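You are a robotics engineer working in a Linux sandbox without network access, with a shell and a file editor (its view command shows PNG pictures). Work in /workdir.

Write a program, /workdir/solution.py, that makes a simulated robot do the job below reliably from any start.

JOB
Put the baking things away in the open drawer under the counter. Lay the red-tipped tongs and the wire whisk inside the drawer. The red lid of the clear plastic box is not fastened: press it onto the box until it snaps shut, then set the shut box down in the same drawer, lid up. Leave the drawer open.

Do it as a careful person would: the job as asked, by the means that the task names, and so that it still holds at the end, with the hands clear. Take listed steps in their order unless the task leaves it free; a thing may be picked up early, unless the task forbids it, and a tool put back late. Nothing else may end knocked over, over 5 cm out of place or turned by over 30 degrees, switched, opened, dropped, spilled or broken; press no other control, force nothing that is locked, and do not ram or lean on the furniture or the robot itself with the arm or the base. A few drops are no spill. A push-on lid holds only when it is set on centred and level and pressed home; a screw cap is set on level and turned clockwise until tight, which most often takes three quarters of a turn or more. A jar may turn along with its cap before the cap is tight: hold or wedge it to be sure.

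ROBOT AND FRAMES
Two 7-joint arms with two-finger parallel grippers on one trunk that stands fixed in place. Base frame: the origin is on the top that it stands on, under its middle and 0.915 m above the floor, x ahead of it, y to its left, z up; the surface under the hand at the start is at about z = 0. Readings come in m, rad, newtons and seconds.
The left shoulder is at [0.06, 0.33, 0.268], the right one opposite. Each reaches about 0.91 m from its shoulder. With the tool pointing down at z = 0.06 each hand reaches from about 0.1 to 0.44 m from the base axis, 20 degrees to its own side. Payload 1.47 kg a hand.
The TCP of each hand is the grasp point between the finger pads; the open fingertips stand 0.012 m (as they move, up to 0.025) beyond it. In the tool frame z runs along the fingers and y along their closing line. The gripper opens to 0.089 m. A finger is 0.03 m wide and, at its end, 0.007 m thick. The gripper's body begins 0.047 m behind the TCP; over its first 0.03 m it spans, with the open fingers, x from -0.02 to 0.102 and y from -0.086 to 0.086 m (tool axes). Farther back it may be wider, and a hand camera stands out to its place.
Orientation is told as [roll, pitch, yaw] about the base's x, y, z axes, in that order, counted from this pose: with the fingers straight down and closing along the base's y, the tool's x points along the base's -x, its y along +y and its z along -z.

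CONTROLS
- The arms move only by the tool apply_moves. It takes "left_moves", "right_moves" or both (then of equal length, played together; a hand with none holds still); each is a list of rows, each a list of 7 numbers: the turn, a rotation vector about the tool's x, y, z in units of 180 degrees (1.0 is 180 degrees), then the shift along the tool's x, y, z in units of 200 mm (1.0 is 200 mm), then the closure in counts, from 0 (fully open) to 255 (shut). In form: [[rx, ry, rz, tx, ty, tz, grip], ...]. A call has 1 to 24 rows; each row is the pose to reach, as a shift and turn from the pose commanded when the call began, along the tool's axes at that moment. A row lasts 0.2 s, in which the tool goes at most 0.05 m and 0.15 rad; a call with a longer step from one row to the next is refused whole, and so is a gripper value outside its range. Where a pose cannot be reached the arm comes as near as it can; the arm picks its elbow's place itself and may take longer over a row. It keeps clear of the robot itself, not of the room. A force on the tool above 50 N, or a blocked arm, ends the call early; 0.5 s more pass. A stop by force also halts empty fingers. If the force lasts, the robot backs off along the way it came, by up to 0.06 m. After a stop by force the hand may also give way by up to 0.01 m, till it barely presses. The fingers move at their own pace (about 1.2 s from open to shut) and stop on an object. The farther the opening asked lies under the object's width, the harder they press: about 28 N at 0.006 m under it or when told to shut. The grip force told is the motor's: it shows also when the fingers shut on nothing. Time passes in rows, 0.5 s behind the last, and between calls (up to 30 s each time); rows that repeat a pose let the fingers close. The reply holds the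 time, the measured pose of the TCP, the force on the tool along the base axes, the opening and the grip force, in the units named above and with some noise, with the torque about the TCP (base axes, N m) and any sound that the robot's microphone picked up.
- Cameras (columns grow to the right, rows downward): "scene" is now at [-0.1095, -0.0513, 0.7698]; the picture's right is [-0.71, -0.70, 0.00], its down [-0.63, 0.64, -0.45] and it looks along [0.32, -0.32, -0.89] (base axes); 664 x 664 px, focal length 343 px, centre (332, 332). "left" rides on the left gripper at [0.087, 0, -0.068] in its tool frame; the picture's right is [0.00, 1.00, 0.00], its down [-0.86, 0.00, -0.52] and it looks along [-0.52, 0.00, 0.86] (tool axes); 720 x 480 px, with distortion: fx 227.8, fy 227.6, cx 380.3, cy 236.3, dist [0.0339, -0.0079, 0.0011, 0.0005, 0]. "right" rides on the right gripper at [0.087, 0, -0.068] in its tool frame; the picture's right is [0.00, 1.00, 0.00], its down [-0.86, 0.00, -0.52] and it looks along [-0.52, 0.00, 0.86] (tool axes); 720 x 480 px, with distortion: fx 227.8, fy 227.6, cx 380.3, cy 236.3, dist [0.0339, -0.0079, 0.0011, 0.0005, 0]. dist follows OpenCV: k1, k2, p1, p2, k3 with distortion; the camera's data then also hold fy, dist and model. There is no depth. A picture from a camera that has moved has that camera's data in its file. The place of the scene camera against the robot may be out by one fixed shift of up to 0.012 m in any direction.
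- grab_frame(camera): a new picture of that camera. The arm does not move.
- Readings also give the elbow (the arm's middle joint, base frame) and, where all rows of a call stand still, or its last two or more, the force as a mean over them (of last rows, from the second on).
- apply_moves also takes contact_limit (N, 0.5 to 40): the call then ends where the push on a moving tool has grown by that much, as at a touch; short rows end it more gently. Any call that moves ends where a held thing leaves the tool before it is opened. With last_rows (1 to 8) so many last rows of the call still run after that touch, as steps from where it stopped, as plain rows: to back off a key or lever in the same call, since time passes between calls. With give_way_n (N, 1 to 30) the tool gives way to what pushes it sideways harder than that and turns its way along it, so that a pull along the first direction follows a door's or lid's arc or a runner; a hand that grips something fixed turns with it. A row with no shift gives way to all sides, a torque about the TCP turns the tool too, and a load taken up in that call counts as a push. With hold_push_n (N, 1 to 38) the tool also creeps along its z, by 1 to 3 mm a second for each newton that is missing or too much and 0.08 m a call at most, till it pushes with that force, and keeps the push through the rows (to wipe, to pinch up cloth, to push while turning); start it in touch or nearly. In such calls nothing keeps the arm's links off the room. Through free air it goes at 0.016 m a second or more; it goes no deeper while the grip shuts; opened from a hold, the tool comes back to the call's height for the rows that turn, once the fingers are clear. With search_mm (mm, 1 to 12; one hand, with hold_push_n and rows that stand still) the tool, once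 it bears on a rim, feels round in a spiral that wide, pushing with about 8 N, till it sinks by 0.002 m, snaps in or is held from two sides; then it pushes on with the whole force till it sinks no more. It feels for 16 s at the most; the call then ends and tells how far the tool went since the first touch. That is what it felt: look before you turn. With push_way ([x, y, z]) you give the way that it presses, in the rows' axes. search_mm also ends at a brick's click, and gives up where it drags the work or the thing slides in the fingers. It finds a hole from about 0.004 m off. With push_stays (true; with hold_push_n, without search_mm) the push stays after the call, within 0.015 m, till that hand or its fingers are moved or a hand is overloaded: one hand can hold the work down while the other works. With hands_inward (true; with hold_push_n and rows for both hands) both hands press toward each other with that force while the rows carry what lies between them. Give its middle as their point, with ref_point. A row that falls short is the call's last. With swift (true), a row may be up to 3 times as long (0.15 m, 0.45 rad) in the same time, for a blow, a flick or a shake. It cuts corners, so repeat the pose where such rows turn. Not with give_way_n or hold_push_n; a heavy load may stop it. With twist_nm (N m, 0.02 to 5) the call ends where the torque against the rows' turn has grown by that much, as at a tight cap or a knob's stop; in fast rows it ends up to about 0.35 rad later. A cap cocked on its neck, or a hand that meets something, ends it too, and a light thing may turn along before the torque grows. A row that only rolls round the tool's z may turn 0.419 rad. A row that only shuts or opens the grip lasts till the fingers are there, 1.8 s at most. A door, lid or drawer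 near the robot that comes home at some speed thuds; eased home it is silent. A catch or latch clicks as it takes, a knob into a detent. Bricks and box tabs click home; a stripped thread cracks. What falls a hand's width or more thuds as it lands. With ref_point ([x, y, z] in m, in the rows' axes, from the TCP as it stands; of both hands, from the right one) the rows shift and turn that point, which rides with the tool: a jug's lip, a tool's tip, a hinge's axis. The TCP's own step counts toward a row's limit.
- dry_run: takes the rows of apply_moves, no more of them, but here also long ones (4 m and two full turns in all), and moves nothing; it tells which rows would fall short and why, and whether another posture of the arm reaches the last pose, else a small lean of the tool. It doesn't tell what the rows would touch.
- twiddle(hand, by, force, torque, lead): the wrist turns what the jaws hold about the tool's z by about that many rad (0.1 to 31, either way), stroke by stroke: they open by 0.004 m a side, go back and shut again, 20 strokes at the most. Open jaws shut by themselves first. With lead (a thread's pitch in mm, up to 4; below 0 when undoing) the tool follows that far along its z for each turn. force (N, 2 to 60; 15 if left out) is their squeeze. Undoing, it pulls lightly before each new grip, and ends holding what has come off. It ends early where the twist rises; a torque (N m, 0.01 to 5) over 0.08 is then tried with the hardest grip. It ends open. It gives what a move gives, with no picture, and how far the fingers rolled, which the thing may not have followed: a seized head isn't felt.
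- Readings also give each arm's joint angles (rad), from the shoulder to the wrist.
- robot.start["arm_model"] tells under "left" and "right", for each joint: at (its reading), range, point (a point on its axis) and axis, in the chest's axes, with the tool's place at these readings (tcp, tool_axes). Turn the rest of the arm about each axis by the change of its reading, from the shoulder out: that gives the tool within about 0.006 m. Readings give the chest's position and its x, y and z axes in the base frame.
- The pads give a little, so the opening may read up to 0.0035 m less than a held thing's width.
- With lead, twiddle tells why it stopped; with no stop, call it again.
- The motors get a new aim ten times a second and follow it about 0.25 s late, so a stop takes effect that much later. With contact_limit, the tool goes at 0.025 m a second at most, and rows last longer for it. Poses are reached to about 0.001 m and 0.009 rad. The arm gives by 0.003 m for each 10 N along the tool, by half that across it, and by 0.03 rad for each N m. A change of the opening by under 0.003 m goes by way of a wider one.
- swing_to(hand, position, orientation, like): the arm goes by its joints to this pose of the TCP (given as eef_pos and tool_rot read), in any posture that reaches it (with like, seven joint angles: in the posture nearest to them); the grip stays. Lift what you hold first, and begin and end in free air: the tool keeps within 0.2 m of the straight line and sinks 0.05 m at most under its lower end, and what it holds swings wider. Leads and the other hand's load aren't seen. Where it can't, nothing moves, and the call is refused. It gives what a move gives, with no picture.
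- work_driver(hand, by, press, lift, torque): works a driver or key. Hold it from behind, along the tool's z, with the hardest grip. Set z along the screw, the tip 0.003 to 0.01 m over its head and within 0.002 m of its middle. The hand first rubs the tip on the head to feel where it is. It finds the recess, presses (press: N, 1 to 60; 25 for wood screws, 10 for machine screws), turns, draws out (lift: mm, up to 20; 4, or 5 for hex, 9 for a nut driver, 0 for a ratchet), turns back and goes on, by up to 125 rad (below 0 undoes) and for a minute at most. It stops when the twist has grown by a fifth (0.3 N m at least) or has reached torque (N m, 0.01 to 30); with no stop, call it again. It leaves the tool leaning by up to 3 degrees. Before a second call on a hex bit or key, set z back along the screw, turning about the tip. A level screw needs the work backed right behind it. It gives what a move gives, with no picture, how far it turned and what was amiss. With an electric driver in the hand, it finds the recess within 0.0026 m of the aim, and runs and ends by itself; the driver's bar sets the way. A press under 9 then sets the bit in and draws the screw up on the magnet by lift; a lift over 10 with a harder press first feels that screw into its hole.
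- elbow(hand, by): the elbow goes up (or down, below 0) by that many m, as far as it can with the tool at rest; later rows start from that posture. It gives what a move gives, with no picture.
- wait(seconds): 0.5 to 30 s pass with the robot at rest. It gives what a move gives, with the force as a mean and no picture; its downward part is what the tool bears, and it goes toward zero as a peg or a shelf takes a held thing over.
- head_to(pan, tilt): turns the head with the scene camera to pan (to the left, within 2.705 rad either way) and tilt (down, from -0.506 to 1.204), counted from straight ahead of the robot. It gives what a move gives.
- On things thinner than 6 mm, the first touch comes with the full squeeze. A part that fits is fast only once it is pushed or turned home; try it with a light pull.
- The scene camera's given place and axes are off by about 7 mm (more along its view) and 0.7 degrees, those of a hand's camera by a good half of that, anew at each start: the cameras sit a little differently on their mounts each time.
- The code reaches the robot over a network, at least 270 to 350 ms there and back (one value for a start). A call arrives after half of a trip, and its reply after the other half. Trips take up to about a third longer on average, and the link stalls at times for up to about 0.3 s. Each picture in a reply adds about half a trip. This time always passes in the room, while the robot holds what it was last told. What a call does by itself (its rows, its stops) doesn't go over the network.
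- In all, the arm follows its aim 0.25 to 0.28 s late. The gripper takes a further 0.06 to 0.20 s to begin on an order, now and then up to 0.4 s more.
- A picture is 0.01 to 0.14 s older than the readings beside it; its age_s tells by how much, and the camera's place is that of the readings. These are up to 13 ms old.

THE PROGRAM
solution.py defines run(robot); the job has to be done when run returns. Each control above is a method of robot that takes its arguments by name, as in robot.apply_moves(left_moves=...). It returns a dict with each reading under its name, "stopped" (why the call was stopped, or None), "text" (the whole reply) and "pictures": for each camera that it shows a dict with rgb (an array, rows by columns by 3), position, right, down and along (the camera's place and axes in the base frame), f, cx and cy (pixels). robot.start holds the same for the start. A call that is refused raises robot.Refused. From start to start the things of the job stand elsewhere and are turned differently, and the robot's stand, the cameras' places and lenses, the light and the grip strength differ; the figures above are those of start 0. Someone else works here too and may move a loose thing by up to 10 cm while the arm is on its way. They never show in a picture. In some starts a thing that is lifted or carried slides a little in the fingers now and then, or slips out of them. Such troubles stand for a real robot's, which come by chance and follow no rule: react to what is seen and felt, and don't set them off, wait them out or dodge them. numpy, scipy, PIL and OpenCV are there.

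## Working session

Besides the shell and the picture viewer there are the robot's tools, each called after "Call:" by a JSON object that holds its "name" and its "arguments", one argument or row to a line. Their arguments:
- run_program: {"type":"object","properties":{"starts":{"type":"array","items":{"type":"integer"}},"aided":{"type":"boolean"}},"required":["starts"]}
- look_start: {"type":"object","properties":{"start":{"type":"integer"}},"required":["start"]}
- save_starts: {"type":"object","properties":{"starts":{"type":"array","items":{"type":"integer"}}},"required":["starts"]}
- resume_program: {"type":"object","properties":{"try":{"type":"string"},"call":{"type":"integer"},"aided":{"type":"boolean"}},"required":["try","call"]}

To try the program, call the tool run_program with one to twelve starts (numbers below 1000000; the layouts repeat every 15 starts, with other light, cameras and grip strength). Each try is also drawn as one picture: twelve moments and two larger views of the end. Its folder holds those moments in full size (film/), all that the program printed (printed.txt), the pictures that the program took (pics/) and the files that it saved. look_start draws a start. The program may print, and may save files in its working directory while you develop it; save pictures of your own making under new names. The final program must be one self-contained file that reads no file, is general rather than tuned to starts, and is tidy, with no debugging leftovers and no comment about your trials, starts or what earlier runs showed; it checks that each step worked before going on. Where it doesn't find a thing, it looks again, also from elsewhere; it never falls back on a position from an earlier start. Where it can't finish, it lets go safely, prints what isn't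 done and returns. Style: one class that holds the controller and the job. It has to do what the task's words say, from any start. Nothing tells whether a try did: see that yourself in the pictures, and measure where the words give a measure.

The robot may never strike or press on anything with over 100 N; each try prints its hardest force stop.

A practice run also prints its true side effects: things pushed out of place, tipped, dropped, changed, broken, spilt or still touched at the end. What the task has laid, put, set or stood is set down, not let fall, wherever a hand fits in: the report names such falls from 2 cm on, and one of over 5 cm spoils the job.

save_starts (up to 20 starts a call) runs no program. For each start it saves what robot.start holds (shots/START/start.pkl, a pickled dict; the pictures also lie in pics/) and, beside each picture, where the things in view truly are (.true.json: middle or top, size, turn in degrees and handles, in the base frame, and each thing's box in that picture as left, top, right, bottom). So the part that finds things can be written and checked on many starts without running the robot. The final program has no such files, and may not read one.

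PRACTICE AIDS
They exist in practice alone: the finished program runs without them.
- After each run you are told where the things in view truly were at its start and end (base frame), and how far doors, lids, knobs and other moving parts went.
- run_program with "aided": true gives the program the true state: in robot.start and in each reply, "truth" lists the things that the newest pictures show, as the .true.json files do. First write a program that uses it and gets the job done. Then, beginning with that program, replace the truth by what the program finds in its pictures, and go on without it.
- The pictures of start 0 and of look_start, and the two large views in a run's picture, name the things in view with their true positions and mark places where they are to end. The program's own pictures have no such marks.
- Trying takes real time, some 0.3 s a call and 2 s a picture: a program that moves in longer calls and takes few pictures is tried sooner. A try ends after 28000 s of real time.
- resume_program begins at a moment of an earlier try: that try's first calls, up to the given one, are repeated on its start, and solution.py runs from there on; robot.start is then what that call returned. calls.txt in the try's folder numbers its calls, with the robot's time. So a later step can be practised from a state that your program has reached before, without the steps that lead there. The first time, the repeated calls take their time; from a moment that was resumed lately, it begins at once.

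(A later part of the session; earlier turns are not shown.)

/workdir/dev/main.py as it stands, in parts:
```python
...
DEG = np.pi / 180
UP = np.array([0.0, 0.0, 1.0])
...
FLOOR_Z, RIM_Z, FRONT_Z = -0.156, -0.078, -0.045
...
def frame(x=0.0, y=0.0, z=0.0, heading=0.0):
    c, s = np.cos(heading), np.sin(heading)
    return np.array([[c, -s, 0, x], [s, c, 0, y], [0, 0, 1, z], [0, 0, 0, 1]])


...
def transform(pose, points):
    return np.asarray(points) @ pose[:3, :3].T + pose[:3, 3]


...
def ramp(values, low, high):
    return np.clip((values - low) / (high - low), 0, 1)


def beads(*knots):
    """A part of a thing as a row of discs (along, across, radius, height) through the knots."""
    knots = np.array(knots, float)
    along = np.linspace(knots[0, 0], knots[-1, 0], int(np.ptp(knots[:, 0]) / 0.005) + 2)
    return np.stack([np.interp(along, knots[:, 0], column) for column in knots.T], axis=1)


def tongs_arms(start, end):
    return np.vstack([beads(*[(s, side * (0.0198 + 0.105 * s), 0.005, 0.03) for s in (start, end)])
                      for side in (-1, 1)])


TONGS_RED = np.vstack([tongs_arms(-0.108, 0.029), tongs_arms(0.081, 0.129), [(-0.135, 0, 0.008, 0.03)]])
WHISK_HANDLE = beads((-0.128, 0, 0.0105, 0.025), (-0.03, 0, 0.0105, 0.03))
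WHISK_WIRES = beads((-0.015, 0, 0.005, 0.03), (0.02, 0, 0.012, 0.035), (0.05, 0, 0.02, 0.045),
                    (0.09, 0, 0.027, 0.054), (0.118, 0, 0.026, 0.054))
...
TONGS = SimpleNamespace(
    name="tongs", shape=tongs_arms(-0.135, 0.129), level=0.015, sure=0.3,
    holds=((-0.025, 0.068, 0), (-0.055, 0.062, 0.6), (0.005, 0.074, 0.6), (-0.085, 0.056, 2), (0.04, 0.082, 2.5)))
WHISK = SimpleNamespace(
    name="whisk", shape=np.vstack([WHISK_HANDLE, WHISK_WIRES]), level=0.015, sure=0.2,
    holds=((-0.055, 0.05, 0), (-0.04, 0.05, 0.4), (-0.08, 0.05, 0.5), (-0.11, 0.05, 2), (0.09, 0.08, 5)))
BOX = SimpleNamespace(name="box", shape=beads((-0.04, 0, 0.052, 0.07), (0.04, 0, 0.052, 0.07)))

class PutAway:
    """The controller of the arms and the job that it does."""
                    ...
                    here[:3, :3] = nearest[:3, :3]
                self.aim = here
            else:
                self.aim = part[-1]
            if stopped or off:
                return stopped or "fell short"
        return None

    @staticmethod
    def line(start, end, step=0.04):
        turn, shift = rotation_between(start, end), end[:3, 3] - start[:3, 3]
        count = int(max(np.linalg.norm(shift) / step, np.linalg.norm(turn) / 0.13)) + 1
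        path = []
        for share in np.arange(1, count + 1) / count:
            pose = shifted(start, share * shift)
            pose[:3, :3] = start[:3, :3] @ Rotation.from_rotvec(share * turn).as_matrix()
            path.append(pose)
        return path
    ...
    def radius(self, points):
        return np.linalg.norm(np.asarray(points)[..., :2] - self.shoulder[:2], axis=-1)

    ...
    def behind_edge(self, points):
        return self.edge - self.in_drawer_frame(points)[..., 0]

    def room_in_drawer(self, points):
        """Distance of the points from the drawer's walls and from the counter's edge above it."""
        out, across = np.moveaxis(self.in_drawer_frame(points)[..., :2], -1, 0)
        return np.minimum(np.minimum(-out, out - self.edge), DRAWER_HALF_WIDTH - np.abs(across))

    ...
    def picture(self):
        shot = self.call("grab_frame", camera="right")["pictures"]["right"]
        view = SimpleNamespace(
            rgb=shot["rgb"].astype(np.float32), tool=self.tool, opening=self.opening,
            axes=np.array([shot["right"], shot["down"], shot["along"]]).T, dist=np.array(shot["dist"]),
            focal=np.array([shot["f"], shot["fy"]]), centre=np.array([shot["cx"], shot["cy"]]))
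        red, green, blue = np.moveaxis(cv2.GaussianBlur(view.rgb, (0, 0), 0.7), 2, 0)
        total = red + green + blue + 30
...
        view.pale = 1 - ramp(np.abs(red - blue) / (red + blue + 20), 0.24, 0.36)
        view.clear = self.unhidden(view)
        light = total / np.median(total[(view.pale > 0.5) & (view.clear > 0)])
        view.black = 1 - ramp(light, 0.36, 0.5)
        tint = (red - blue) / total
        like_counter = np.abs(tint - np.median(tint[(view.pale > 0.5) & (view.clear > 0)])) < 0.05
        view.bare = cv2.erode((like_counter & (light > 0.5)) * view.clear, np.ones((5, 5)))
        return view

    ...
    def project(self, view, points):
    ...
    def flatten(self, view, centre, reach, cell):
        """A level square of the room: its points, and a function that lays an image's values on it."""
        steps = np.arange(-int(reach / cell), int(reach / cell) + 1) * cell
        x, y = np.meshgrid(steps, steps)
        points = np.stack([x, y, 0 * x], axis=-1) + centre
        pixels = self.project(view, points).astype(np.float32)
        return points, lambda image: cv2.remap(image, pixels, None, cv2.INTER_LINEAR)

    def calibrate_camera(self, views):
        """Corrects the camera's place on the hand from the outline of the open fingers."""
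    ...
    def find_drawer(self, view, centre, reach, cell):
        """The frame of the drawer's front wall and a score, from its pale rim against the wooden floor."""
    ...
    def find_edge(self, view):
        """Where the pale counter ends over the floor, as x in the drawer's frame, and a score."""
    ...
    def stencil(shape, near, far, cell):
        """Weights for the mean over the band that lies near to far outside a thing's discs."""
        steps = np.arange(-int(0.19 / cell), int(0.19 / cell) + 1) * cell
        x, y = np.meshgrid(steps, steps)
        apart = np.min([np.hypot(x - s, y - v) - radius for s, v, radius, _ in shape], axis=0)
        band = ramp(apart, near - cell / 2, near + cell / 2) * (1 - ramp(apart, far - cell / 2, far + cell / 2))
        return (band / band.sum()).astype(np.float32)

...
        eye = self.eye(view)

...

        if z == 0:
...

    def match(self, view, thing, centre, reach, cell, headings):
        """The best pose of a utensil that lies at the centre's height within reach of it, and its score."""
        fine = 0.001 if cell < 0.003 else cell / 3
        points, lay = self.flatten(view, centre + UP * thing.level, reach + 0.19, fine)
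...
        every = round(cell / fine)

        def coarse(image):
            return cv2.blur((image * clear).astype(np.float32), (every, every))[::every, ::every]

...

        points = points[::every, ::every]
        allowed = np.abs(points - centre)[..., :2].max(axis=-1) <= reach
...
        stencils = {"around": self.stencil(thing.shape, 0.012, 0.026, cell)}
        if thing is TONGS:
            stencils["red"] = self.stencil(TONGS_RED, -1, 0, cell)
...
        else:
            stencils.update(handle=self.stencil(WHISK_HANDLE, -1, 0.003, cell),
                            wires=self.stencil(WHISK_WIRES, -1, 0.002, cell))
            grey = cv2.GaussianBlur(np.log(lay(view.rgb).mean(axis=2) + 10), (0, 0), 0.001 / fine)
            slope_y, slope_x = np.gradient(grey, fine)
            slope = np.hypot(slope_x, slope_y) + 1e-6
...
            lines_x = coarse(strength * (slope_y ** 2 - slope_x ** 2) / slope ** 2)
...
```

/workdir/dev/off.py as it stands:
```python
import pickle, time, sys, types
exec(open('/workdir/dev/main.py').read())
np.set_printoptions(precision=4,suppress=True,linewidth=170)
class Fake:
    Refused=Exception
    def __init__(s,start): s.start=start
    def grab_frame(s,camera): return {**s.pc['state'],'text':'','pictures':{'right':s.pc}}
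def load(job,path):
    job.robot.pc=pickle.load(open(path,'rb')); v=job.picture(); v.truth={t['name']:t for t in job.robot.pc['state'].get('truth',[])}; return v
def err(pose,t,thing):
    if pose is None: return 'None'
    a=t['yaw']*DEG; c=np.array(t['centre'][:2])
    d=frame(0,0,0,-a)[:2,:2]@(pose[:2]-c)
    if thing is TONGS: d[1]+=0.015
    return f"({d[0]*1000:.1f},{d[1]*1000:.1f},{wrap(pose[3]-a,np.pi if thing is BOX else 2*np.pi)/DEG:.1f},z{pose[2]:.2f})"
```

View /tmp/m.png

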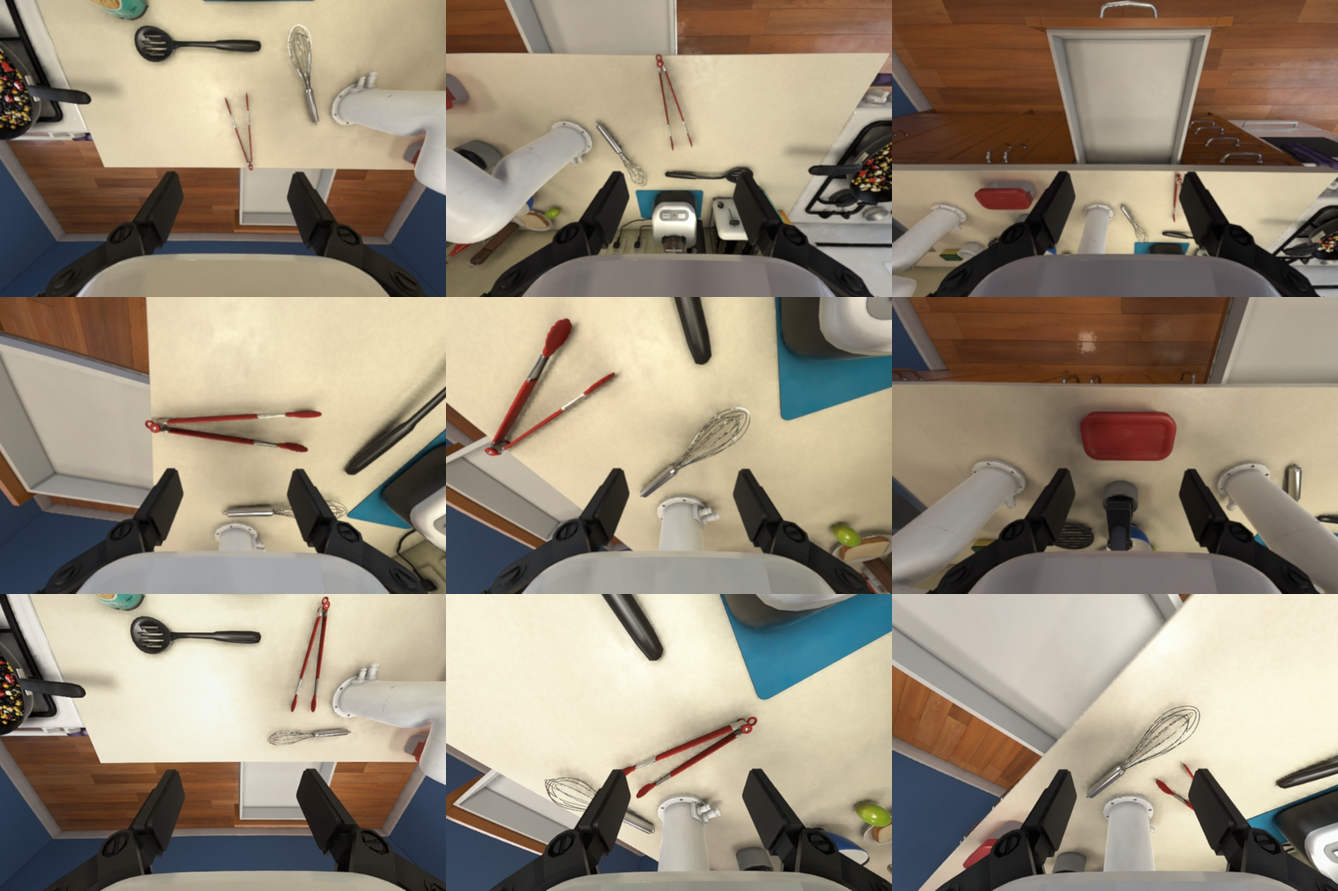

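View /workdir/start0/pics/000_scene.png

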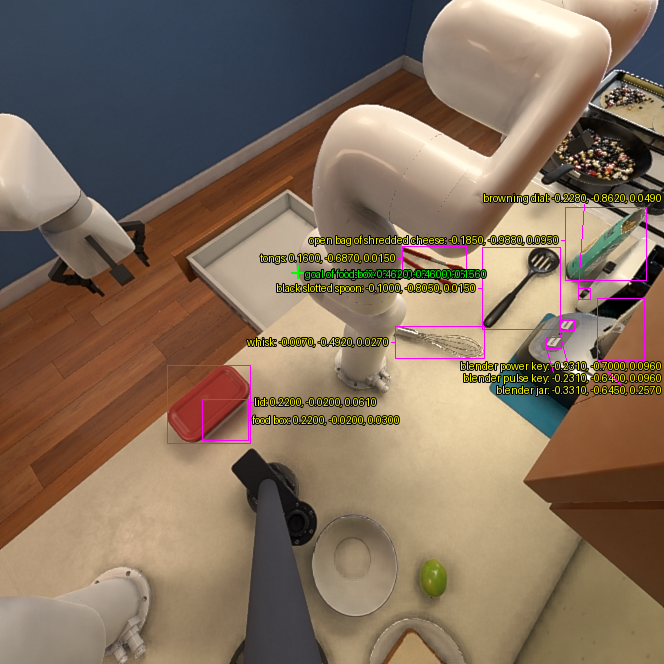

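```bash
cd /workdir; python3 - <<'EOF'
import re
s=open('dev/main.py').read()
old=s[s.index("    def match(self, view, thing"):s.index("    @staticmethod\n    def lid_points")]
new='''    def backed(self, view, points, z):
        """Whether the camera sees the counter top (z = 0) or the drawer's floor behind the points."""
        eye = self.eye(view)

        def crossing(height):
            return eye + (points - eye) * ((height - eye[2]) / (points[..., 2:] - eye[2]))

        if z == 0:
            return (self.behind_edge(crossing(0.0)) > 0.008) & (self.radius(crossing(0.0)) > 0.065)
        inside = np.minimum(self.room_in_drawer(crossing(z)), self.room_in_drawer(crossing(RIM_Z))) > 0.01
        return inside & (eye[2] < 0 or self.behind_edge(crossing(0.0)) < -0.01)

    def match(self, view, thing, centre, reach, cell, headings):
        """The best pose of a utensil that lies at the centre's height within reach of it, and its score."""
        fine = 0.001 if cell < 0.003 else cell / 3
        points, lay = self.flatten(view, centre + UP * thing.level, reach + 0.19, fine)
        clear = (lay(view.clear) > 0.99) & self.backed(view, points, centre[2])
        every = round(cell / fine)

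        def coarse(image):
            return cv2.blur((image * clear).astype(np.float32), (every, every))[::every, ::every]

        def square(size):
            return np.ones((round(size / fine),) * 2)

        points = points[::every, ::every]
        allowed = np.abs(points - centre)[..., :2].max(axis=-1) <= reach
        rosy = lay(view.rosy)
        stencils = {"around": self.stencil(thing.shape, 0.012, 0.026, cell)}
        if thing is TONGS:
            stencils["red"] = self.stencil(TONGS_RED, -1, 0, cell)
            broad = cv2.dilate(cv2.erode(rosy, square(0.045)), square(0.065))
            thin, red, visible = coarse(np.maximum(rosy - broad, 0)), coarse(rosy), coarse(1)
        else:
            stencils.update(handle=self.stencil(WHISK_HANDLE, -1, 0.003, cell),
                            wires=self.stencil(WHISK_WIRES, -1, 0.002, cell))
            grey = cv2.GaussianBlur(np.log(lay(view.rgb).mean(axis=2) + 10), (0, 0), 0.001 / fine)
            slope_y, slope_x = np.gradient(grey, fine)
            slope = np.hypot(slope_x, slope_y) + 1e-6
            strength = ramp(slope, 4, 16) * (1 - cv2.dilate(lay(view.red), square(0.013)))
            lines_x = coarse(strength * (slope_y ** 2 - slope_x ** 2) / slope ** 2)
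            lines_xy = coarse(strength * -2 * slope_x * slope_y / slope ** 2)
            busy, solid = coarse(strength), coarse(cv2.erode(lay(view.black), square(0.006)) + rosy)
        best = (None, -1)
        for heading in headings:
            middle = (len(stencils["around"]) - 1) / 2
            turn = cv2.getRotationMatrix2D((middle, middle), -heading / DEG, 1)

            def mean(image, part):
                weights = cv2.warpAffine(stencils[part], turn, stencils[part].shape)
                return cv2.filter2D(image, -1, weights, borderType=cv2.BORDER_CONSTANT)

            if thing is TONGS:
                score = mean(thin, "red") / np.maximum(mean(visible, "red"), 0.7) - 1.5 * mean(red, "around")
            else:
                lines = lines_x * float(np.cos(2 * heading)) + lines_xy * float(np.sin(2 * heading))
                handle, wires = mean(lines - solid, "handle"), mean(lines - solid, "wires")
                score = np.sqrt(np.maximum(handle, 0) * np.maximum(wires, 0)) - 0.7 * mean(busy, "around")
            score = np.where(allowed, score, -1)
            at = np.unravel_index(score.argmax(), score.shape)
            if score[at] > best[1]:
                best = (np.array([*points[at][:2], centre[2], heading]), score[at])
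        return best

    def refine(self, view, thing, pose):
        """Looks for a utensil close to the pose; None if it is not there."""
        pose, score = self.match(view, thing, pose[:3], 0.015, 0.002, pose[3] + np.arange(-6, 6.1, 1) * DEG)
        return pose if score > thing.sure else None

    def find_utensil(self, view, thing):
        """The utensil's pose on the counter or in the drawer, or None."""
        areas = ((self.shoulder * [1, 1, 0] + [0, -0.25, 0], 0.55),
                 (transform(self.drawer, [self.edge / 2, 0, FLOOR_Z]), 0.25))
        pose, score = max((self.match(view, thing, centre, reach, 0.005, np.arange(0, 360, 4) * DEG)
                           for centre, reach in areas), key=lambda found: found[1])
        return self.refine(view, thing, pose) if score > 0.7 * thing.sure else None

'''
s=s.replace(old,new)
s=s.replace('''        view.red = ramp(np.minimum(red - 2 * green + blue, red - blue) / total, 0.12, 0.22)
''','''        redness = np.minimum(red - 2 * green + blue, red - blue) / total
        view.red, view.rosy = ramp(redness, 0.12, 0.22), ramp(redness, 0.02, 0.11)
''')
open('dev/main.py','w').write(s)
EOF
cat > /tmp/t.py <<'EOF'
exec(open('/workdir/dev/off.py').read())
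import copy
def blank(job,v,t):
    w=copy.copy(v); w.clear=v.clear.copy()
    P=transform(frame(*t['centre'][:2],0,t['yaw']*DEG),list(product((-0.14,0.14),(-0.04,0.04),(0,0.05))))
    cv2.fillConvexPoly(w.clear,cv2.convexHull(job.project(v,P).astype(np.int32)),0); return w
def coarse(job,v,th):
    areas = ((job.shoulder * [1, 1, 0] + [0, -0.25, 0], 0.55),(transform(job.drawer, [job.edge / 2, 0, FLOOR_Z]), 0.25))
    p,s=max((job.match(v, th, c, r, 0.005, np.arange(0, 360, 4) * DEG) for c, r in areas), key=lambda f: f[1])
    p2,s2=job.match(v,th,p[:3],0.015,0.002,p[3]+np.arange(-6,6.1,1)*DEG)
    return p2,s,s2
for s in map(int,sys.argv[1:]):
    job=PutAway(Fake(pickle.load(open(f'/workdir/shots/{s}/start.pkl','rb'))))
    d=f'/workdir/runs/006_start{s}/'
    V=[load(job,d+n+'.pkl') for n in ('survey','survey2','drawer')]
    job.calibrate_camera(V)
    T={}; [T.update(v.truth) for v in V]
    dr,sc=job.find_drawer(V[2],[0.6,-0.4],0.3,0.006)
    dr,sc=job.find_drawer(V[2],dr[:3,3],0.02,0.002); job.drawer=dr
    job.edge,es=job.find_edge(V[0])
    for th in (TONGS,WHISK):
        out=[]
        for v in V[:2]+[load(job,d+th.name+'.pkl')]:
            t0=time.time(); p,s1,s2=coarse(job,v,th); dt=time.time()-t0
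            q,f1,f2=coarse(job,blank(job,v,T[th.name]),th)
            out.append(err(p,T[th.name],th)[:-7]+f') {s1:.2f} {s2:.2f} F {f1:.2f} {f2:.2f}'+(f'@{q[0]:.2f},{q[1]:.2f},{q[2]:.1f}' if f2>0.12 else '')+' |')
        print(s,th.name,*out,f'{dt:.1f}s',flush=True)
EOF
(python3 /tmp/t.py 0 1 4 5 > /tmp/o1 2>&1 &); python3 /tmp/t.py 6 8 10 14 > /tmp/o2 2>&1; sleep 5; cat /tmp/o1 /tmp/o2
```

```text
0 tongs (-0.6,-2.1,0.0) 0.23 0.28 F 0.21 0.23@0.28,-0.06,0.0 | (6.1,0.5,0.0) 0.37 0.45 F 0.23 0.25@0.24,-0.11,0.0 | (1.8,-0.6,0.0) 0.75 0.88 F 0.00 0.00 | 1.7s
0 whisk (-5.6,1.7,-2.0) 0.44 0.46 F 0.36 0.37@0.17,-0.69,0.0 | (212.2,218.0,-124.0) 0.33 0.34 F 0.33 0.34@-0.11,-0.78,0.0 | (-611.4,271.9,-115.0,) 0.37 0.37 F 0.37 0.37@0.66,-0.48,-0.2 | 1.9s
1 tongs (0.9,3.6,0.0) 0.49 0.63 F 0.28 0.30@0.26,-0.07,0.0 | (-0.6,-1.6,0.0) 0.44 0.58 F 0.27 0.30@0.24,-0.11,0.0 | (0.1,1.5,0.0) 0.64 0.81 F 0.08 0.09 | 2.0s
1 whisk (-1.5,2.2,0.0) 0.52 0.55 F 0.35 0.36@-0.09,-0.73,0.0 | (0.9,-1.2,-4.0) 0.40 0.41 F 0.26 0.27@-0.14,-0.15,0.0 | (-9.2,0.8,1.0) 0.47 0.48 F 0.34 0.33@0.67,-0.45,-0.2 | 1.7s
4 tongs (5.4,-2.0,-0.0) 0.76 0.91 F 0.17 0.19@0.18,-0.07,0.0 | (-3.2,3.0,-0.0) 0.62 0.73 F 0.42 0.49@0.19,-0.06,0.0 | (1.5,-0.4,-0.0) 0.91 0.97 F 0.13 0.13@0.08,-0.08,0.0 | 1.5s
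4 whisk (-14.5,6.6,0.0) 0.51 0.52 F 0.30 0.31@-0.14,-0.73,0.0 | (-5.9,2.9,-1.0) 0.48 0.51 F 0.24 0.27@-0.12,-0.79,0.0 | (-7.7,-4.5,2.0) 0.40 0.45 F 0.37 0.38@0.62,-0.46,-0.2 | 1.9s
5 tongs (-2.9,1.5,0.0) 0.71 0.90 F 0.26 0.28@0.26,-0.08,0.0 | (-1.5,-0.9,0.0) 0.86 0.96 F 0.11 0.13@0.24,-0.12,0.0 | (1.0,0.6,-1.0) 0.90 0.97 F 0.00 0.00 | 1.8s
5 whisk (-6.0,-7.3,2.0) 0.55 0.56 F 0.37 0.37@-0.10,-0.73,0.0 | (-0.8,3.7,-2.0) 0.56 0.57 F 0.29 0.31@-0.10,-0.78,0.0 | (-6.7,0.5,-1.0) 0.35 0.37 F 0.23 0.24@0.20,-0.49,0.0 | 1.8s
6 tongs (1.2,-1.2,0.0) 0.65 0.78 F 0.10 0.12@0.14,-0.49,0.0 | (3.0,1.2,0.0) 0.87 0.96 F 0.45 0.48@0.20,-0.08,0.0 | (3.8,0.6,0.0) 0.73 0.88 F 0.03 0.04 | 1.7s
6 whisk (-8.0,-6.6,3.0) 0.43 0.45 F 0.30 0.31@-0.14,-0.74,0.0 | (0.2,-9.2,3.0) 0.49 0.51 F 0.30 0.31@0.05,-0.59,0.0 | (3.7,2.5,-2.0) 0.49 0.52 F 0.27 0.27@0.05,-0.61,0.0 | 1.8s
8 tongs (-3.2,2.7,0.0) 0.60 0.74 F 0.13 0.14@0.25,-0.08,0.0 | (1.3,-2.3,0.0) 0.49 0.60 F 0.43 0.47@0.19,-0.08,0.0 | (-2.4,-0.9,0.0) 0.78 0.92 F 0.00 0.00 | 1.9s
8 whisk (2.3,-6.4,4.0) 0.43 0.44 F 0.33 0.33@-0.14,-0.74,0.0 | (-14.2,0.5,1.0) 0.37 0.37 F 0.21 0.21@-0.07,-0.24,0.0 | (-11.0,-4.7,4.0) 0.36 0.36 F 0.16 0.16@0.10,-0.26,0.0 | 1.8s
10 tongs (2.0,0.3,0.0) 0.69 0.87 F 0.12 0.14@0.26,-0.08,0.0 | (-1.9,-0.7,0.0) 0.64 0.81 F 0.16 0.19@0.24,-0.11,0.0 | (0.0,-0.2,0.0) 0.82 0.95 F 0.00 0.00 | 1.5s
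10 whisk (-8.1,-0.1,1.0) 0.40 0.41 F 0.32 0.33@-0.10,-0.73,0.0 | (673.8,-260.4,3.0) 0.37 0.37 F 0.37 0.37@0.02,-0.16,0.0 | (0.4,1.3,-1.0) 0.43 0.46 F 0.27 0.27@0.13,-0.60,0.0 | 1.8s
14 tongs (4.1,-4.2,0.0) 0.81 0.89 F 0.37 0.41@0.31,-0.06,0.0 | (-3.1,5.7,1.0) 0.59 0.63 F 0.06 0.07 | (6.0,0.9,0.0) 0.88 0.95 F 0.00 0.00 | 1.8s
14 whisk (265.1,-297.5,176.0) 0.38 0.40 F 0.38 0.40@-0.09,-0.73,0.0 | (-17.0,-2.1,0.0) 0.42 0.46 F 0.32 0.32@-0.17,-0.12,0.0 | (-11.7,1.6,-3.0) 0.36 0.40 F 0.23 0.24@-0.10,-0.27,0.0 | 1.9s
```

```bash
cd /workdir; cat > /tmp/prep.py <<'EOF'
exec(open('/workdir/dev/off.py').read())
out={}
for s in (0,1,4,5,6,8,10,14):
    job=PutAway(Fake(pickle.load(open(f'/workdir/shots/{s}/start.pkl','rb'))))
    d=f'/workdir/runs/006_start{s}/'
    V=[load(job,d+n+'.pkl') for n in ('survey','survey2','drawer')]
    job.calibrate_camera(V)
    T={}; [T.update(v.truth) for v in V]
    dr,sc=job.find_drawer(V[2],[0.6,-0.4],0.3,0.006)
    dr,sc=job.find_drawer(V[2],dr[:3,3],0.02,0.002); job.drawer=dr
    job.edge,es=job.find_edge(V[0])
    out[s]=(job.mount,job.drawer,job.edge,T)
pickle.dump(out,open('/workdir/dev/prep.pkl','wb'))
EOF
python3 /tmp/prep.py
cat >> dev/off.py <<'EOF'
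def job006(s):
    job=PutAway(Fake(pickle.load(open(f'/workdir/shots/{s}/start.pkl','rb'))))
    job.mount,job.drawer,job.edge,T=pickle.load(open('/workdir/dev/prep.pkl','rb'))[s]
    return job,T,lambda n: load(job,f'/workdir/runs/006_start{s}/{n}.pkl')
def crop(job,v,pose,img=None,level=0.015,cell=0.001,L=0.16,W=0.055):
    s,w=np.meshgrid(np.arange(-L,L,cell),np.arange(-W,W,cell))
    P=transform(frame(*pose),np.stack([s,w,0*s+level],-1))
    return cv2.remap(v.rgb if img is None else img,job.project(v,P).astype(np.float32),None,cv2.INTER_LINEAR)
def tpose(t,thing=None):
    p=np.array([*t['centre'][:2],0 if t['centre'][2]>-0.03 else FLOOR_Z,t['yaw']*DEG])
    if thing is TONGS: p[:2]=transform(frame(*p),[0,-0.015,0])[:2]
    return p
def save(rows,name='/tmp/m.png'):
    cv2.imwrite(name,np.vstack([np.hstack(r) for r in rows])[...,::-1].clip(0,255).astype(np.uint8))
EOF
cat > /tmp/c.py <<'EOF'
exec(open('/workdir/dev/off.py').read())
rows=[]
for s in (0,1,4,5,6,8,10,14):
    job,T,ld=job006(s)
    rows.append([crop(job,ld(n),tpose(T['whisk']),cell=0.0008) for n in ('survey','survey2','whisk')])
save(rows)
EOF
python3 /tmp/c.py
```

```text
(no output)
```

View /tmp/m.png

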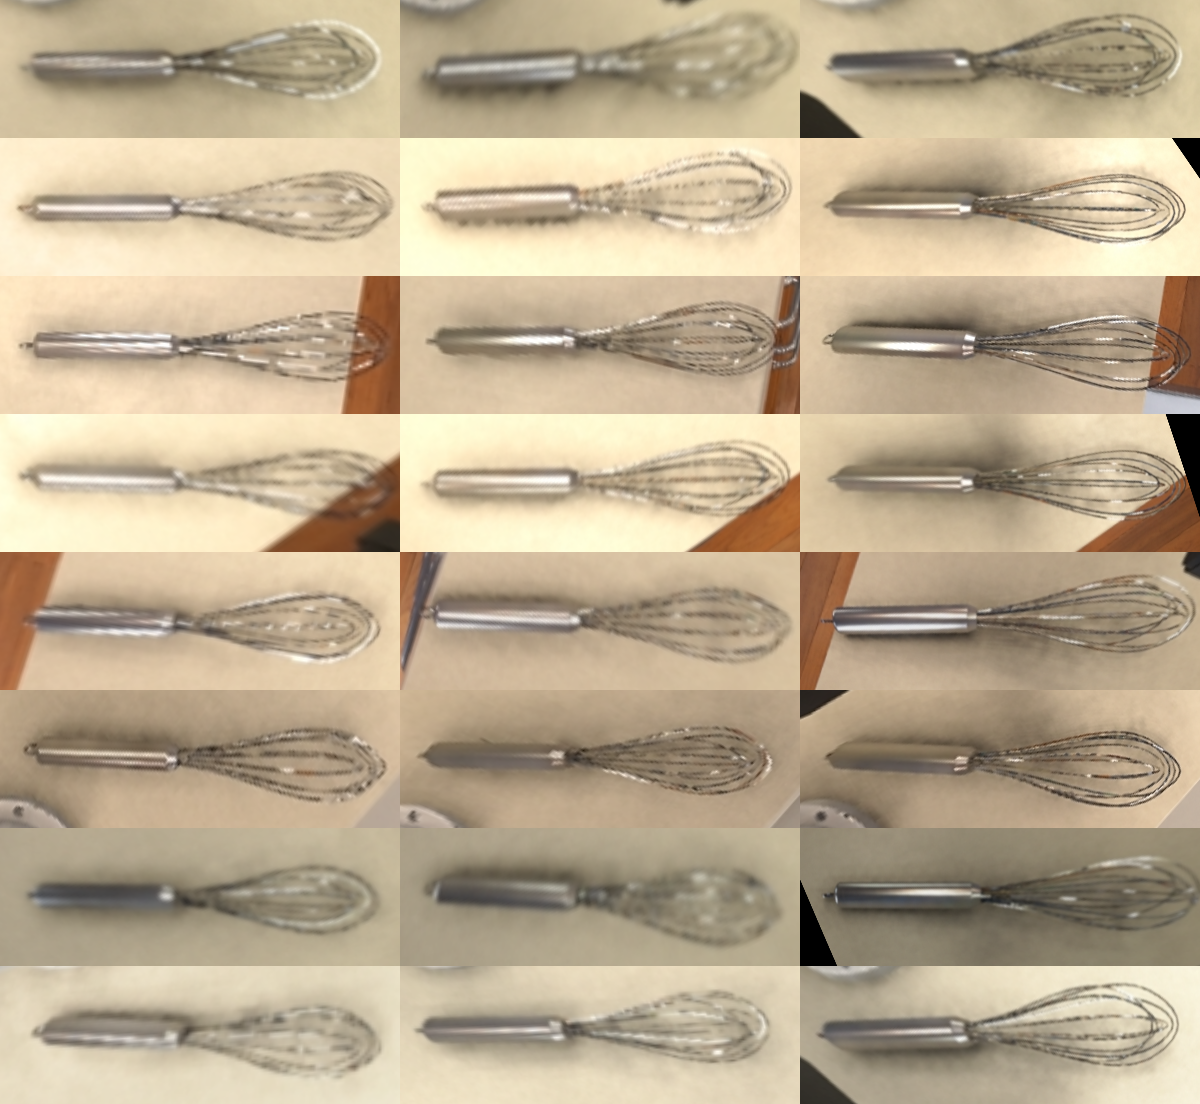

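```bash
cd /workdir; cat > /tmp/c.py <<'EOF'
exec(open('/workdir/dev/off.py').read())
rows=[]
for s,n in ((0,'survey2'),(10,'survey2'),(8,'whisk'),(0,'whisk'),(14,'survey'),(5,'whisk')):
    job,T,ld=job006(s); v=ld(n)
    g=np.log(v.rgb.mean(axis=2)+10)
    hp=cv2.GaussianBlur(g,(0,0),0.7)-cv2.GaussianBlur(g,(0,0),1.6)
    e=np.sqrt(cv2.GaussianBlur(hp**2,(0,0),1.0))
    noise=np.median(e[(v.bare>0)])
    print(s,n,noise,np.percentile(e[v.bare>0],[25,75,90]))
    st=ramp(e,0.005,0.016)*v.clear
    rows.append(cv2.resize(np.dstack([st*255]*3)[:400]*0.8+0.25*v.rgb[:400],None,fx=0.9,fy=0.9))
save([rows[:2],rows[2:4],rows[4:]])
EOF
python3 /tmp/c.py
```

```text
0 survey2 0.0021652959 [0.0016 0.0036 0.017 ]
10 survey2 0.002213371 [0.0017 0.0033 0.0116]
8 whisk 0.0021133397 [0.0014 0.0035 0.0111]
0 whisk 0.0019797536 [0.0015 0.0029 0.0112]
14 survey 0.0019286751 [0.0013 0.0033 0.0137]
5 whisk 0.0018060913 [0.0013 0.0029 0.0179]
```

View /tmp/m.png

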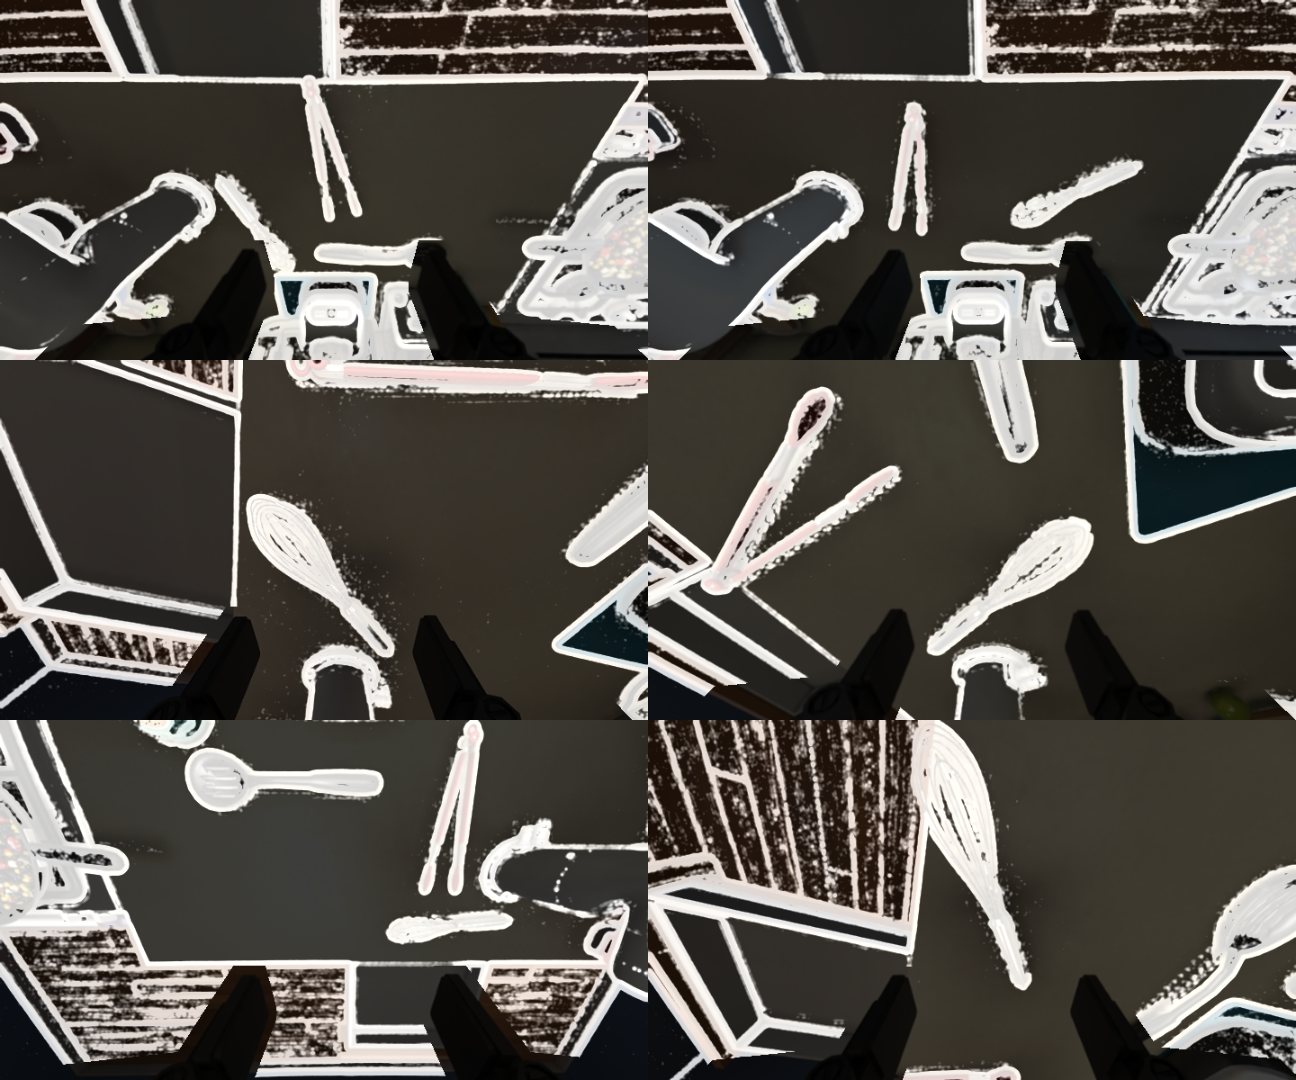

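```bash
cd /workdir; python3 - <<'EOF'
s=open('dev/main.py').read()
old=s[s.index("def tongs_arms(start, end):"):s.index("BOX = SimpleNamespace(")]
new='''def tongs_arm(side, start=-0.135, end=0.129):
    return beads(*[(s, side * (0.0198 + 0.105 * s), 0.005, 0.03) for s in (start, end)])


TONGS_SHAPE = np.vstack([tongs_arm(-1), tongs_arm(1)])
TONGS_RED = [np.vstack([tongs_arm(side, -0.108, 0.029), tongs_arm(side, 0.081), [(-0.133, 0, 0.008, 0.03)]])
             for side in (-1, 1)]
WHISK_HANDLE = beads((-0.124, 0, 0.0105, 0.022), (-0.03, 0, 0.0105, 0.028))
WHISK_WIRES = beads((-0.015, 0, 0.005, 0.03), (0.02, 0, 0.012, 0.035), (0.05, 0, 0.02, 0.045),
                    (0.09, 0, 0.027, 0.054), (0.116, 0, 0.026, 0.054))

# A cue is a layer of the picture, averaged at some height over a band near to far outside some discs:
# (layer, height, discs, near, far). A hold is (place along the thing, opening, reluctance).
TONGS = SimpleNamespace(
    name="tongs", shape=TONGS_SHAPE, axis_z=0.015,
    cues_for=[("thin_red", 0.015, arm, -1, 0) for arm in TONGS_RED],
    cues_against=[("rosy", 0.015, TONGS_SHAPE, 0.008, 0.028), ("rosy", 0.015, TONGS_SHAPE, 0.02, 0.04)],
    holds=((-0.025, 0.068, 0), (-0.055, 0.062, 0.6), (0.005, 0.074, 0.6), (-0.085, 0.056, 2), (0.04, 0.082, 2.5)))
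WHISK = SimpleNamespace(
    name="whisk", shape=np.vstack([WHISK_HANDLE, WHISK_WIRES]), axis_z=0.014,
    cues_for=[("detail", 0.013, WHISK_HANDLE, -1, 0), ("detail", 0.025, WHISK_WIRES, -1, 0)],
    cues_against=[("detail", 0.018, np.vstack([WHISK_HANDLE, WHISK_WIRES]), 0.006, 0.026),
                  ("black", 0.025, WHISK_WIRES, -1, 0), ("rosy", 0.013, WHISK_HANDLE, -1, 0.01),
                  ("rosy", 0.025, WHISK_WIRES, -1, 0)],
    holds=((-0.055, 0.05, 0), (-0.04, 0.05, 0.4), (-0.08, 0.05, 0.5), (-0.11, 0.05, 2), (0.09, 0.08, 5)))
'''
s=s.replace(old,new)
old=s[s.index("    @staticmethod\n    def stencil"):s.index("    def backed(")]
new='''    @staticmethod
    def stencil(discs, near, far, cell):
        """Weights for the mean over the band that lies near to far outside the discs."""
        steps = np.arange(-int(0.19 / cell), int(0.19 / cell) + 1) * cell
        x, y = np.meshgrid(steps, steps)
        apart = np.min([np.hypot(x - s, y - v) - radius for s, v, radius, _ in discs], axis=0)
        band = ramp(apart, near - 0.004, near + 0.004) * (1 - ramp(apart, far - 0.004, far + 0.004))
        return (band / band.sum()).astype(np.float32)

'''
s=s.replace(old,new)
old=s[s.index("    def match(self, view, thing"):s.index("    def refine(")]
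new='''    def match(self, view, thing, centre, reach, cell, headings):
        """The best pose of a utensil that lies at the centre's height within reach of it, and its score."""
        every, cues, layouts = 2 if cell < 0.003 else 3, [], {}
        for number, (layer, height, *band) in enumerate(thing.cues_for + thing.cues_against):
            if height not in layouts:
                points, lay = self.flatten(view, centre + UP * height, reach + 0.19, cell / every)
                layouts[height] = lay, (lay(view.clear) > 0.99) & self.backed(view, points, centre[2])
            lay, seen = layouts[height]
            unseen = 0.3 if number < len(thing.cues_for) else 0.03
            image = np.where(seen, lay(getattr(view, layer)), np.float32(unseen))
            cues.append((cv2.GaussianBlur(image, (0, 0), every / 2)[::every, ::every], self.stencil(*band, cell)))
        points = points[::every, ::every]
        allowed = np.abs(points - centre)[..., :2].max(axis=-1) <= reach
        best = (None, -1)
        for heading in headings:
            means = []
            for image, weights in cues:
                turn = cv2.getRotationMatrix2D([(len(weights) - 1) / 2] * 2, -heading / DEG, 1)
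                weights = cv2.warpAffine(weights, turn, weights.shape)
                means.append(cv2.filter2D(image, -1, weights, borderType=cv2.BORDER_CONSTANT))
            score = np.where(allowed, np.sqrt(np.abs(means[0] * means[1])) - sum(means[2:]), -1)
            at = np.unravel_index(score.argmax(), score.shape)
            if score[at] > best[1]:
                best = (np.array([*points[at][:2], centre[2], heading]), score[at])
        return best

'''
s=s.replace(old,new)
s=s.replace('''        view.pale = 1 -''','''        view.thin_red = cv2.dilate(view.rosy, np.ones((3, 3)))
        grey = np.log(view.rgb.mean(axis=2) + 10)
        ripple = cv2.GaussianBlur(grey, (0, 0), 0.7) - cv2.GaussianBlur(grey, (0, 0), 1.6)
        detail = ramp(np.sqrt(cv2.GaussianBlur(ripple ** 2, (0, 0), 1.0)), 0.007, 0.018)
        view.detail = cv2.erode(cv2.dilate(detail, np.ones((7, 7))), np.ones((9, 9)))
        view.pale = 1 -''')
s=s.replace("thing.sure","0.4")
open('dev/main.py','w').write(s)
EOF
cat > /tmp/t.py <<'EOF'
exec(open('/workdir/dev/off.py').read())
import copy
def blank(job,v,t):
    w=copy.copy(v); w.clear=v.clear.copy()
    P=transform(frame(*t['centre'][:2],0,t['yaw']*DEG),list(product((-0.14,0.14),(-0.04,0.04),(0,0.05))))
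    cv2.fillConvexPoly(w.clear,cv2.convexHull(job.project(v,P).astype(np.int32)),0); return w
def coarse(job,v,th):
    areas = ((job.shoulder * [1, 1, 0] + [0, -0.25, 0], 0.55),(transform(job.drawer, [job.edge / 2, 0, FLOOR_Z]), 0.25))
    p,s=max((job.match(v, th, c, r, 0.005, np.arange(0, 360, 4) * DEG) for c, r in areas), key=lambda f: f[1])
    p2,s2=job.match(v,th,p[:3],0.015,0.002,p[3]+np.arange(-6,6.1,1)*DEG)
    return p2,s,s2
for s in map(int,sys.argv[1:]):
    job,T,ld=job006(s)
    for th in (TONGS,WHISK):
        out=[]
        for n in ('survey','survey2',th.name):
            v=ld(n)
            t0=time.time(); p,s1,s2=coarse(job,v,th); dt=time.time()-t0
            q,f1,f2=coarse(job,blank(job,v,T[th.name]),th)
            out.append(err(p,T[th.name],th)[:-7]+f') {s2:.2f} F {f2:.2f}'+(f'@{q[0]:.2f},{q[1]:.2f},{q[2]:.1f}' if f2>0.35 else '')+' |')
        print(s,th.name,*out,f'{dt:.1f}s',flush=True)
EOF
python3 /tmp/t.py 0 1 4 5 > /tmp/o1 2>&1 & python3 /tmp/t.py 6 8 10 14 > /tmp/o2 2>&1; wait; cat /tmp/o1 /tmp/o2
```

```text
0 tongs (1.8,-0.6,0.0) 0.46 F 0.35 | (4.2,0.9,0.0) 0.65 F 0.35@0.29,-0.09,0.0 | (1.8,-0.6,0.0) 0.85 F 0.27 | 2.5s
0 whisk (-1.8,-4.4,0.0) 0.93 F 0.52@0.15,-0.69,0.0 | (-4.2,2.2,-1.0) 0.70 F 0.53@-0.33,-0.92,0.0 | (0.0,-5.3,-2.0) 0.91 F 0.47@0.66,-0.52,-0.2 | 3.8s
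1 tongs (0.9,3.6,0.0) 0.80 F 0.37@0.36,-0.04,0.0 | (-1.6,-1.7,0.0) 0.78 F 0.34 | (-1.9,1.3,-1.0) 0.82 F 0.29 | 2.5s
1 whisk (2.8,1.1,0.0) 0.94 F 0.44@-0.15,-0.95,0.0 | (1.1,-4.0,-2.0) 0.82 F 0.59@-0.27,-0.02,0.0 | (-1.9,-1.4,1.0) 0.93 F 0.39@0.67,-0.44,-0.2 | 3.7s
4 tongs (4.1,-1.5,-0.0) 0.94 F 0.32 | (-7.7,3.3,-0.0) 0.71 F 0.49@0.19,-0.07,0.0 | (1.5,-0.4,-0.0) 0.95 F 0.27 | 2.4s
4 whisk (-13.8,1.6,0.0) 0.87 F 0.51@0.62,-0.55,-0.2 | (-8.0,-2.5,0.0) 0.90 F 0.51@-0.41,-0.08,0.0 | (-11.3,-1.0,2.0) 0.85 F 0.43@-0.01,-0.30,0.0 | 3.8s
5 tongs (2.4,2.3,0.0) 0.86 F 0.36@0.35,-0.06,0.0 | (0.5,-1.4,0.0) 0.89 F 0.27 | (1.0,0.6,0.0) 0.85 F 0.27 | 2.5s
5 whisk (-11.5,-4.7,0.0) 0.83 F 0.56@0.67,-0.53,-0.2 | (-3.7,-0.4,-1.0) 0.88 F 0.56@-0.32,-0.92,0.0 | (-4.8,-2.0,1.0) 0.84 F 0.38@0.56,-0.30,-0.2 | 3.8s
6 tongs (1.2,-1.2,0.0) 0.88 F 0.33 | (3.0,1.2,0.0) 0.97 F 0.42@0.19,-0.08,0.0 | (2.4,0.4,0.0) 0.84 F 0.28 | 2.5s
6 whisk (1.8,1.9,1.0) 0.89 F 0.54@0.62,-0.57,-0.2 | (5.9,-4.1,3.0) 0.89 F 0.51@-0.06,-0.25,0.0 | (8.1,-1.3,-2.0) 0.89 F 0.36@-0.43,-0.64,0.0 | 3.8s
8 tongs (1.2,3.1,0.0) 0.87 F 0.30 | (3.9,-1.1,0.0) 0.80 F 0.45@0.19,-0.08,0.0 | (-2.4,-0.9,0.0) 0.90 F 0.27 | 2.5s
8 whisk (0.5,-1.3,2.0) 0.86 F 0.34 | (-8.0,-2.1,1.0) 0.91 F 0.47@-0.39,-0.93,0.0 | (-1.4,1.0,2.0) 0.89 F 0.47@-0.46,-0.44,0.0 | 3.7s
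10 tongs (2.0,0.3,0.0) 0.93 F 0.28 | (0.0,-0.2,0.0) 0.88 F 0.31 | (2.0,0.3,0.0) 0.93 F 0.27 | 2.5s
10 whisk (-2.7,-0.5,2.0) 0.92 F 0.57@0.67,-0.55,-0.2 | (-0.1,0.4,3.0) 0.85 F 0.63@-0.26,-0.02,0.0 | (5.8,-1.3,0.0) 0.93 F 0.36@0.67,-0.48,-0.2 | 3.8s
14 tongs (4.1,-4.2,0.0) 0.91 F 0.45@0.31,-0.06,0.0 | (-5.1,5.7,0.0) 0.59 F 0.27 | (4.0,0.8,0.0) 0.86 F 0.27 | 2.4s
14 whisk (2.3,0.6,2.0) 0.85 F 0.38@-0.15,-0.96,0.0 | (-8.2,-5.7,0.0) 0.94 F 0.52@-0.38,-0.05,0.0 | (-5.0,-2.9,-2.0) 0.87 F 0.35@-0.15,-0.58,0.0 | 3.8s
```

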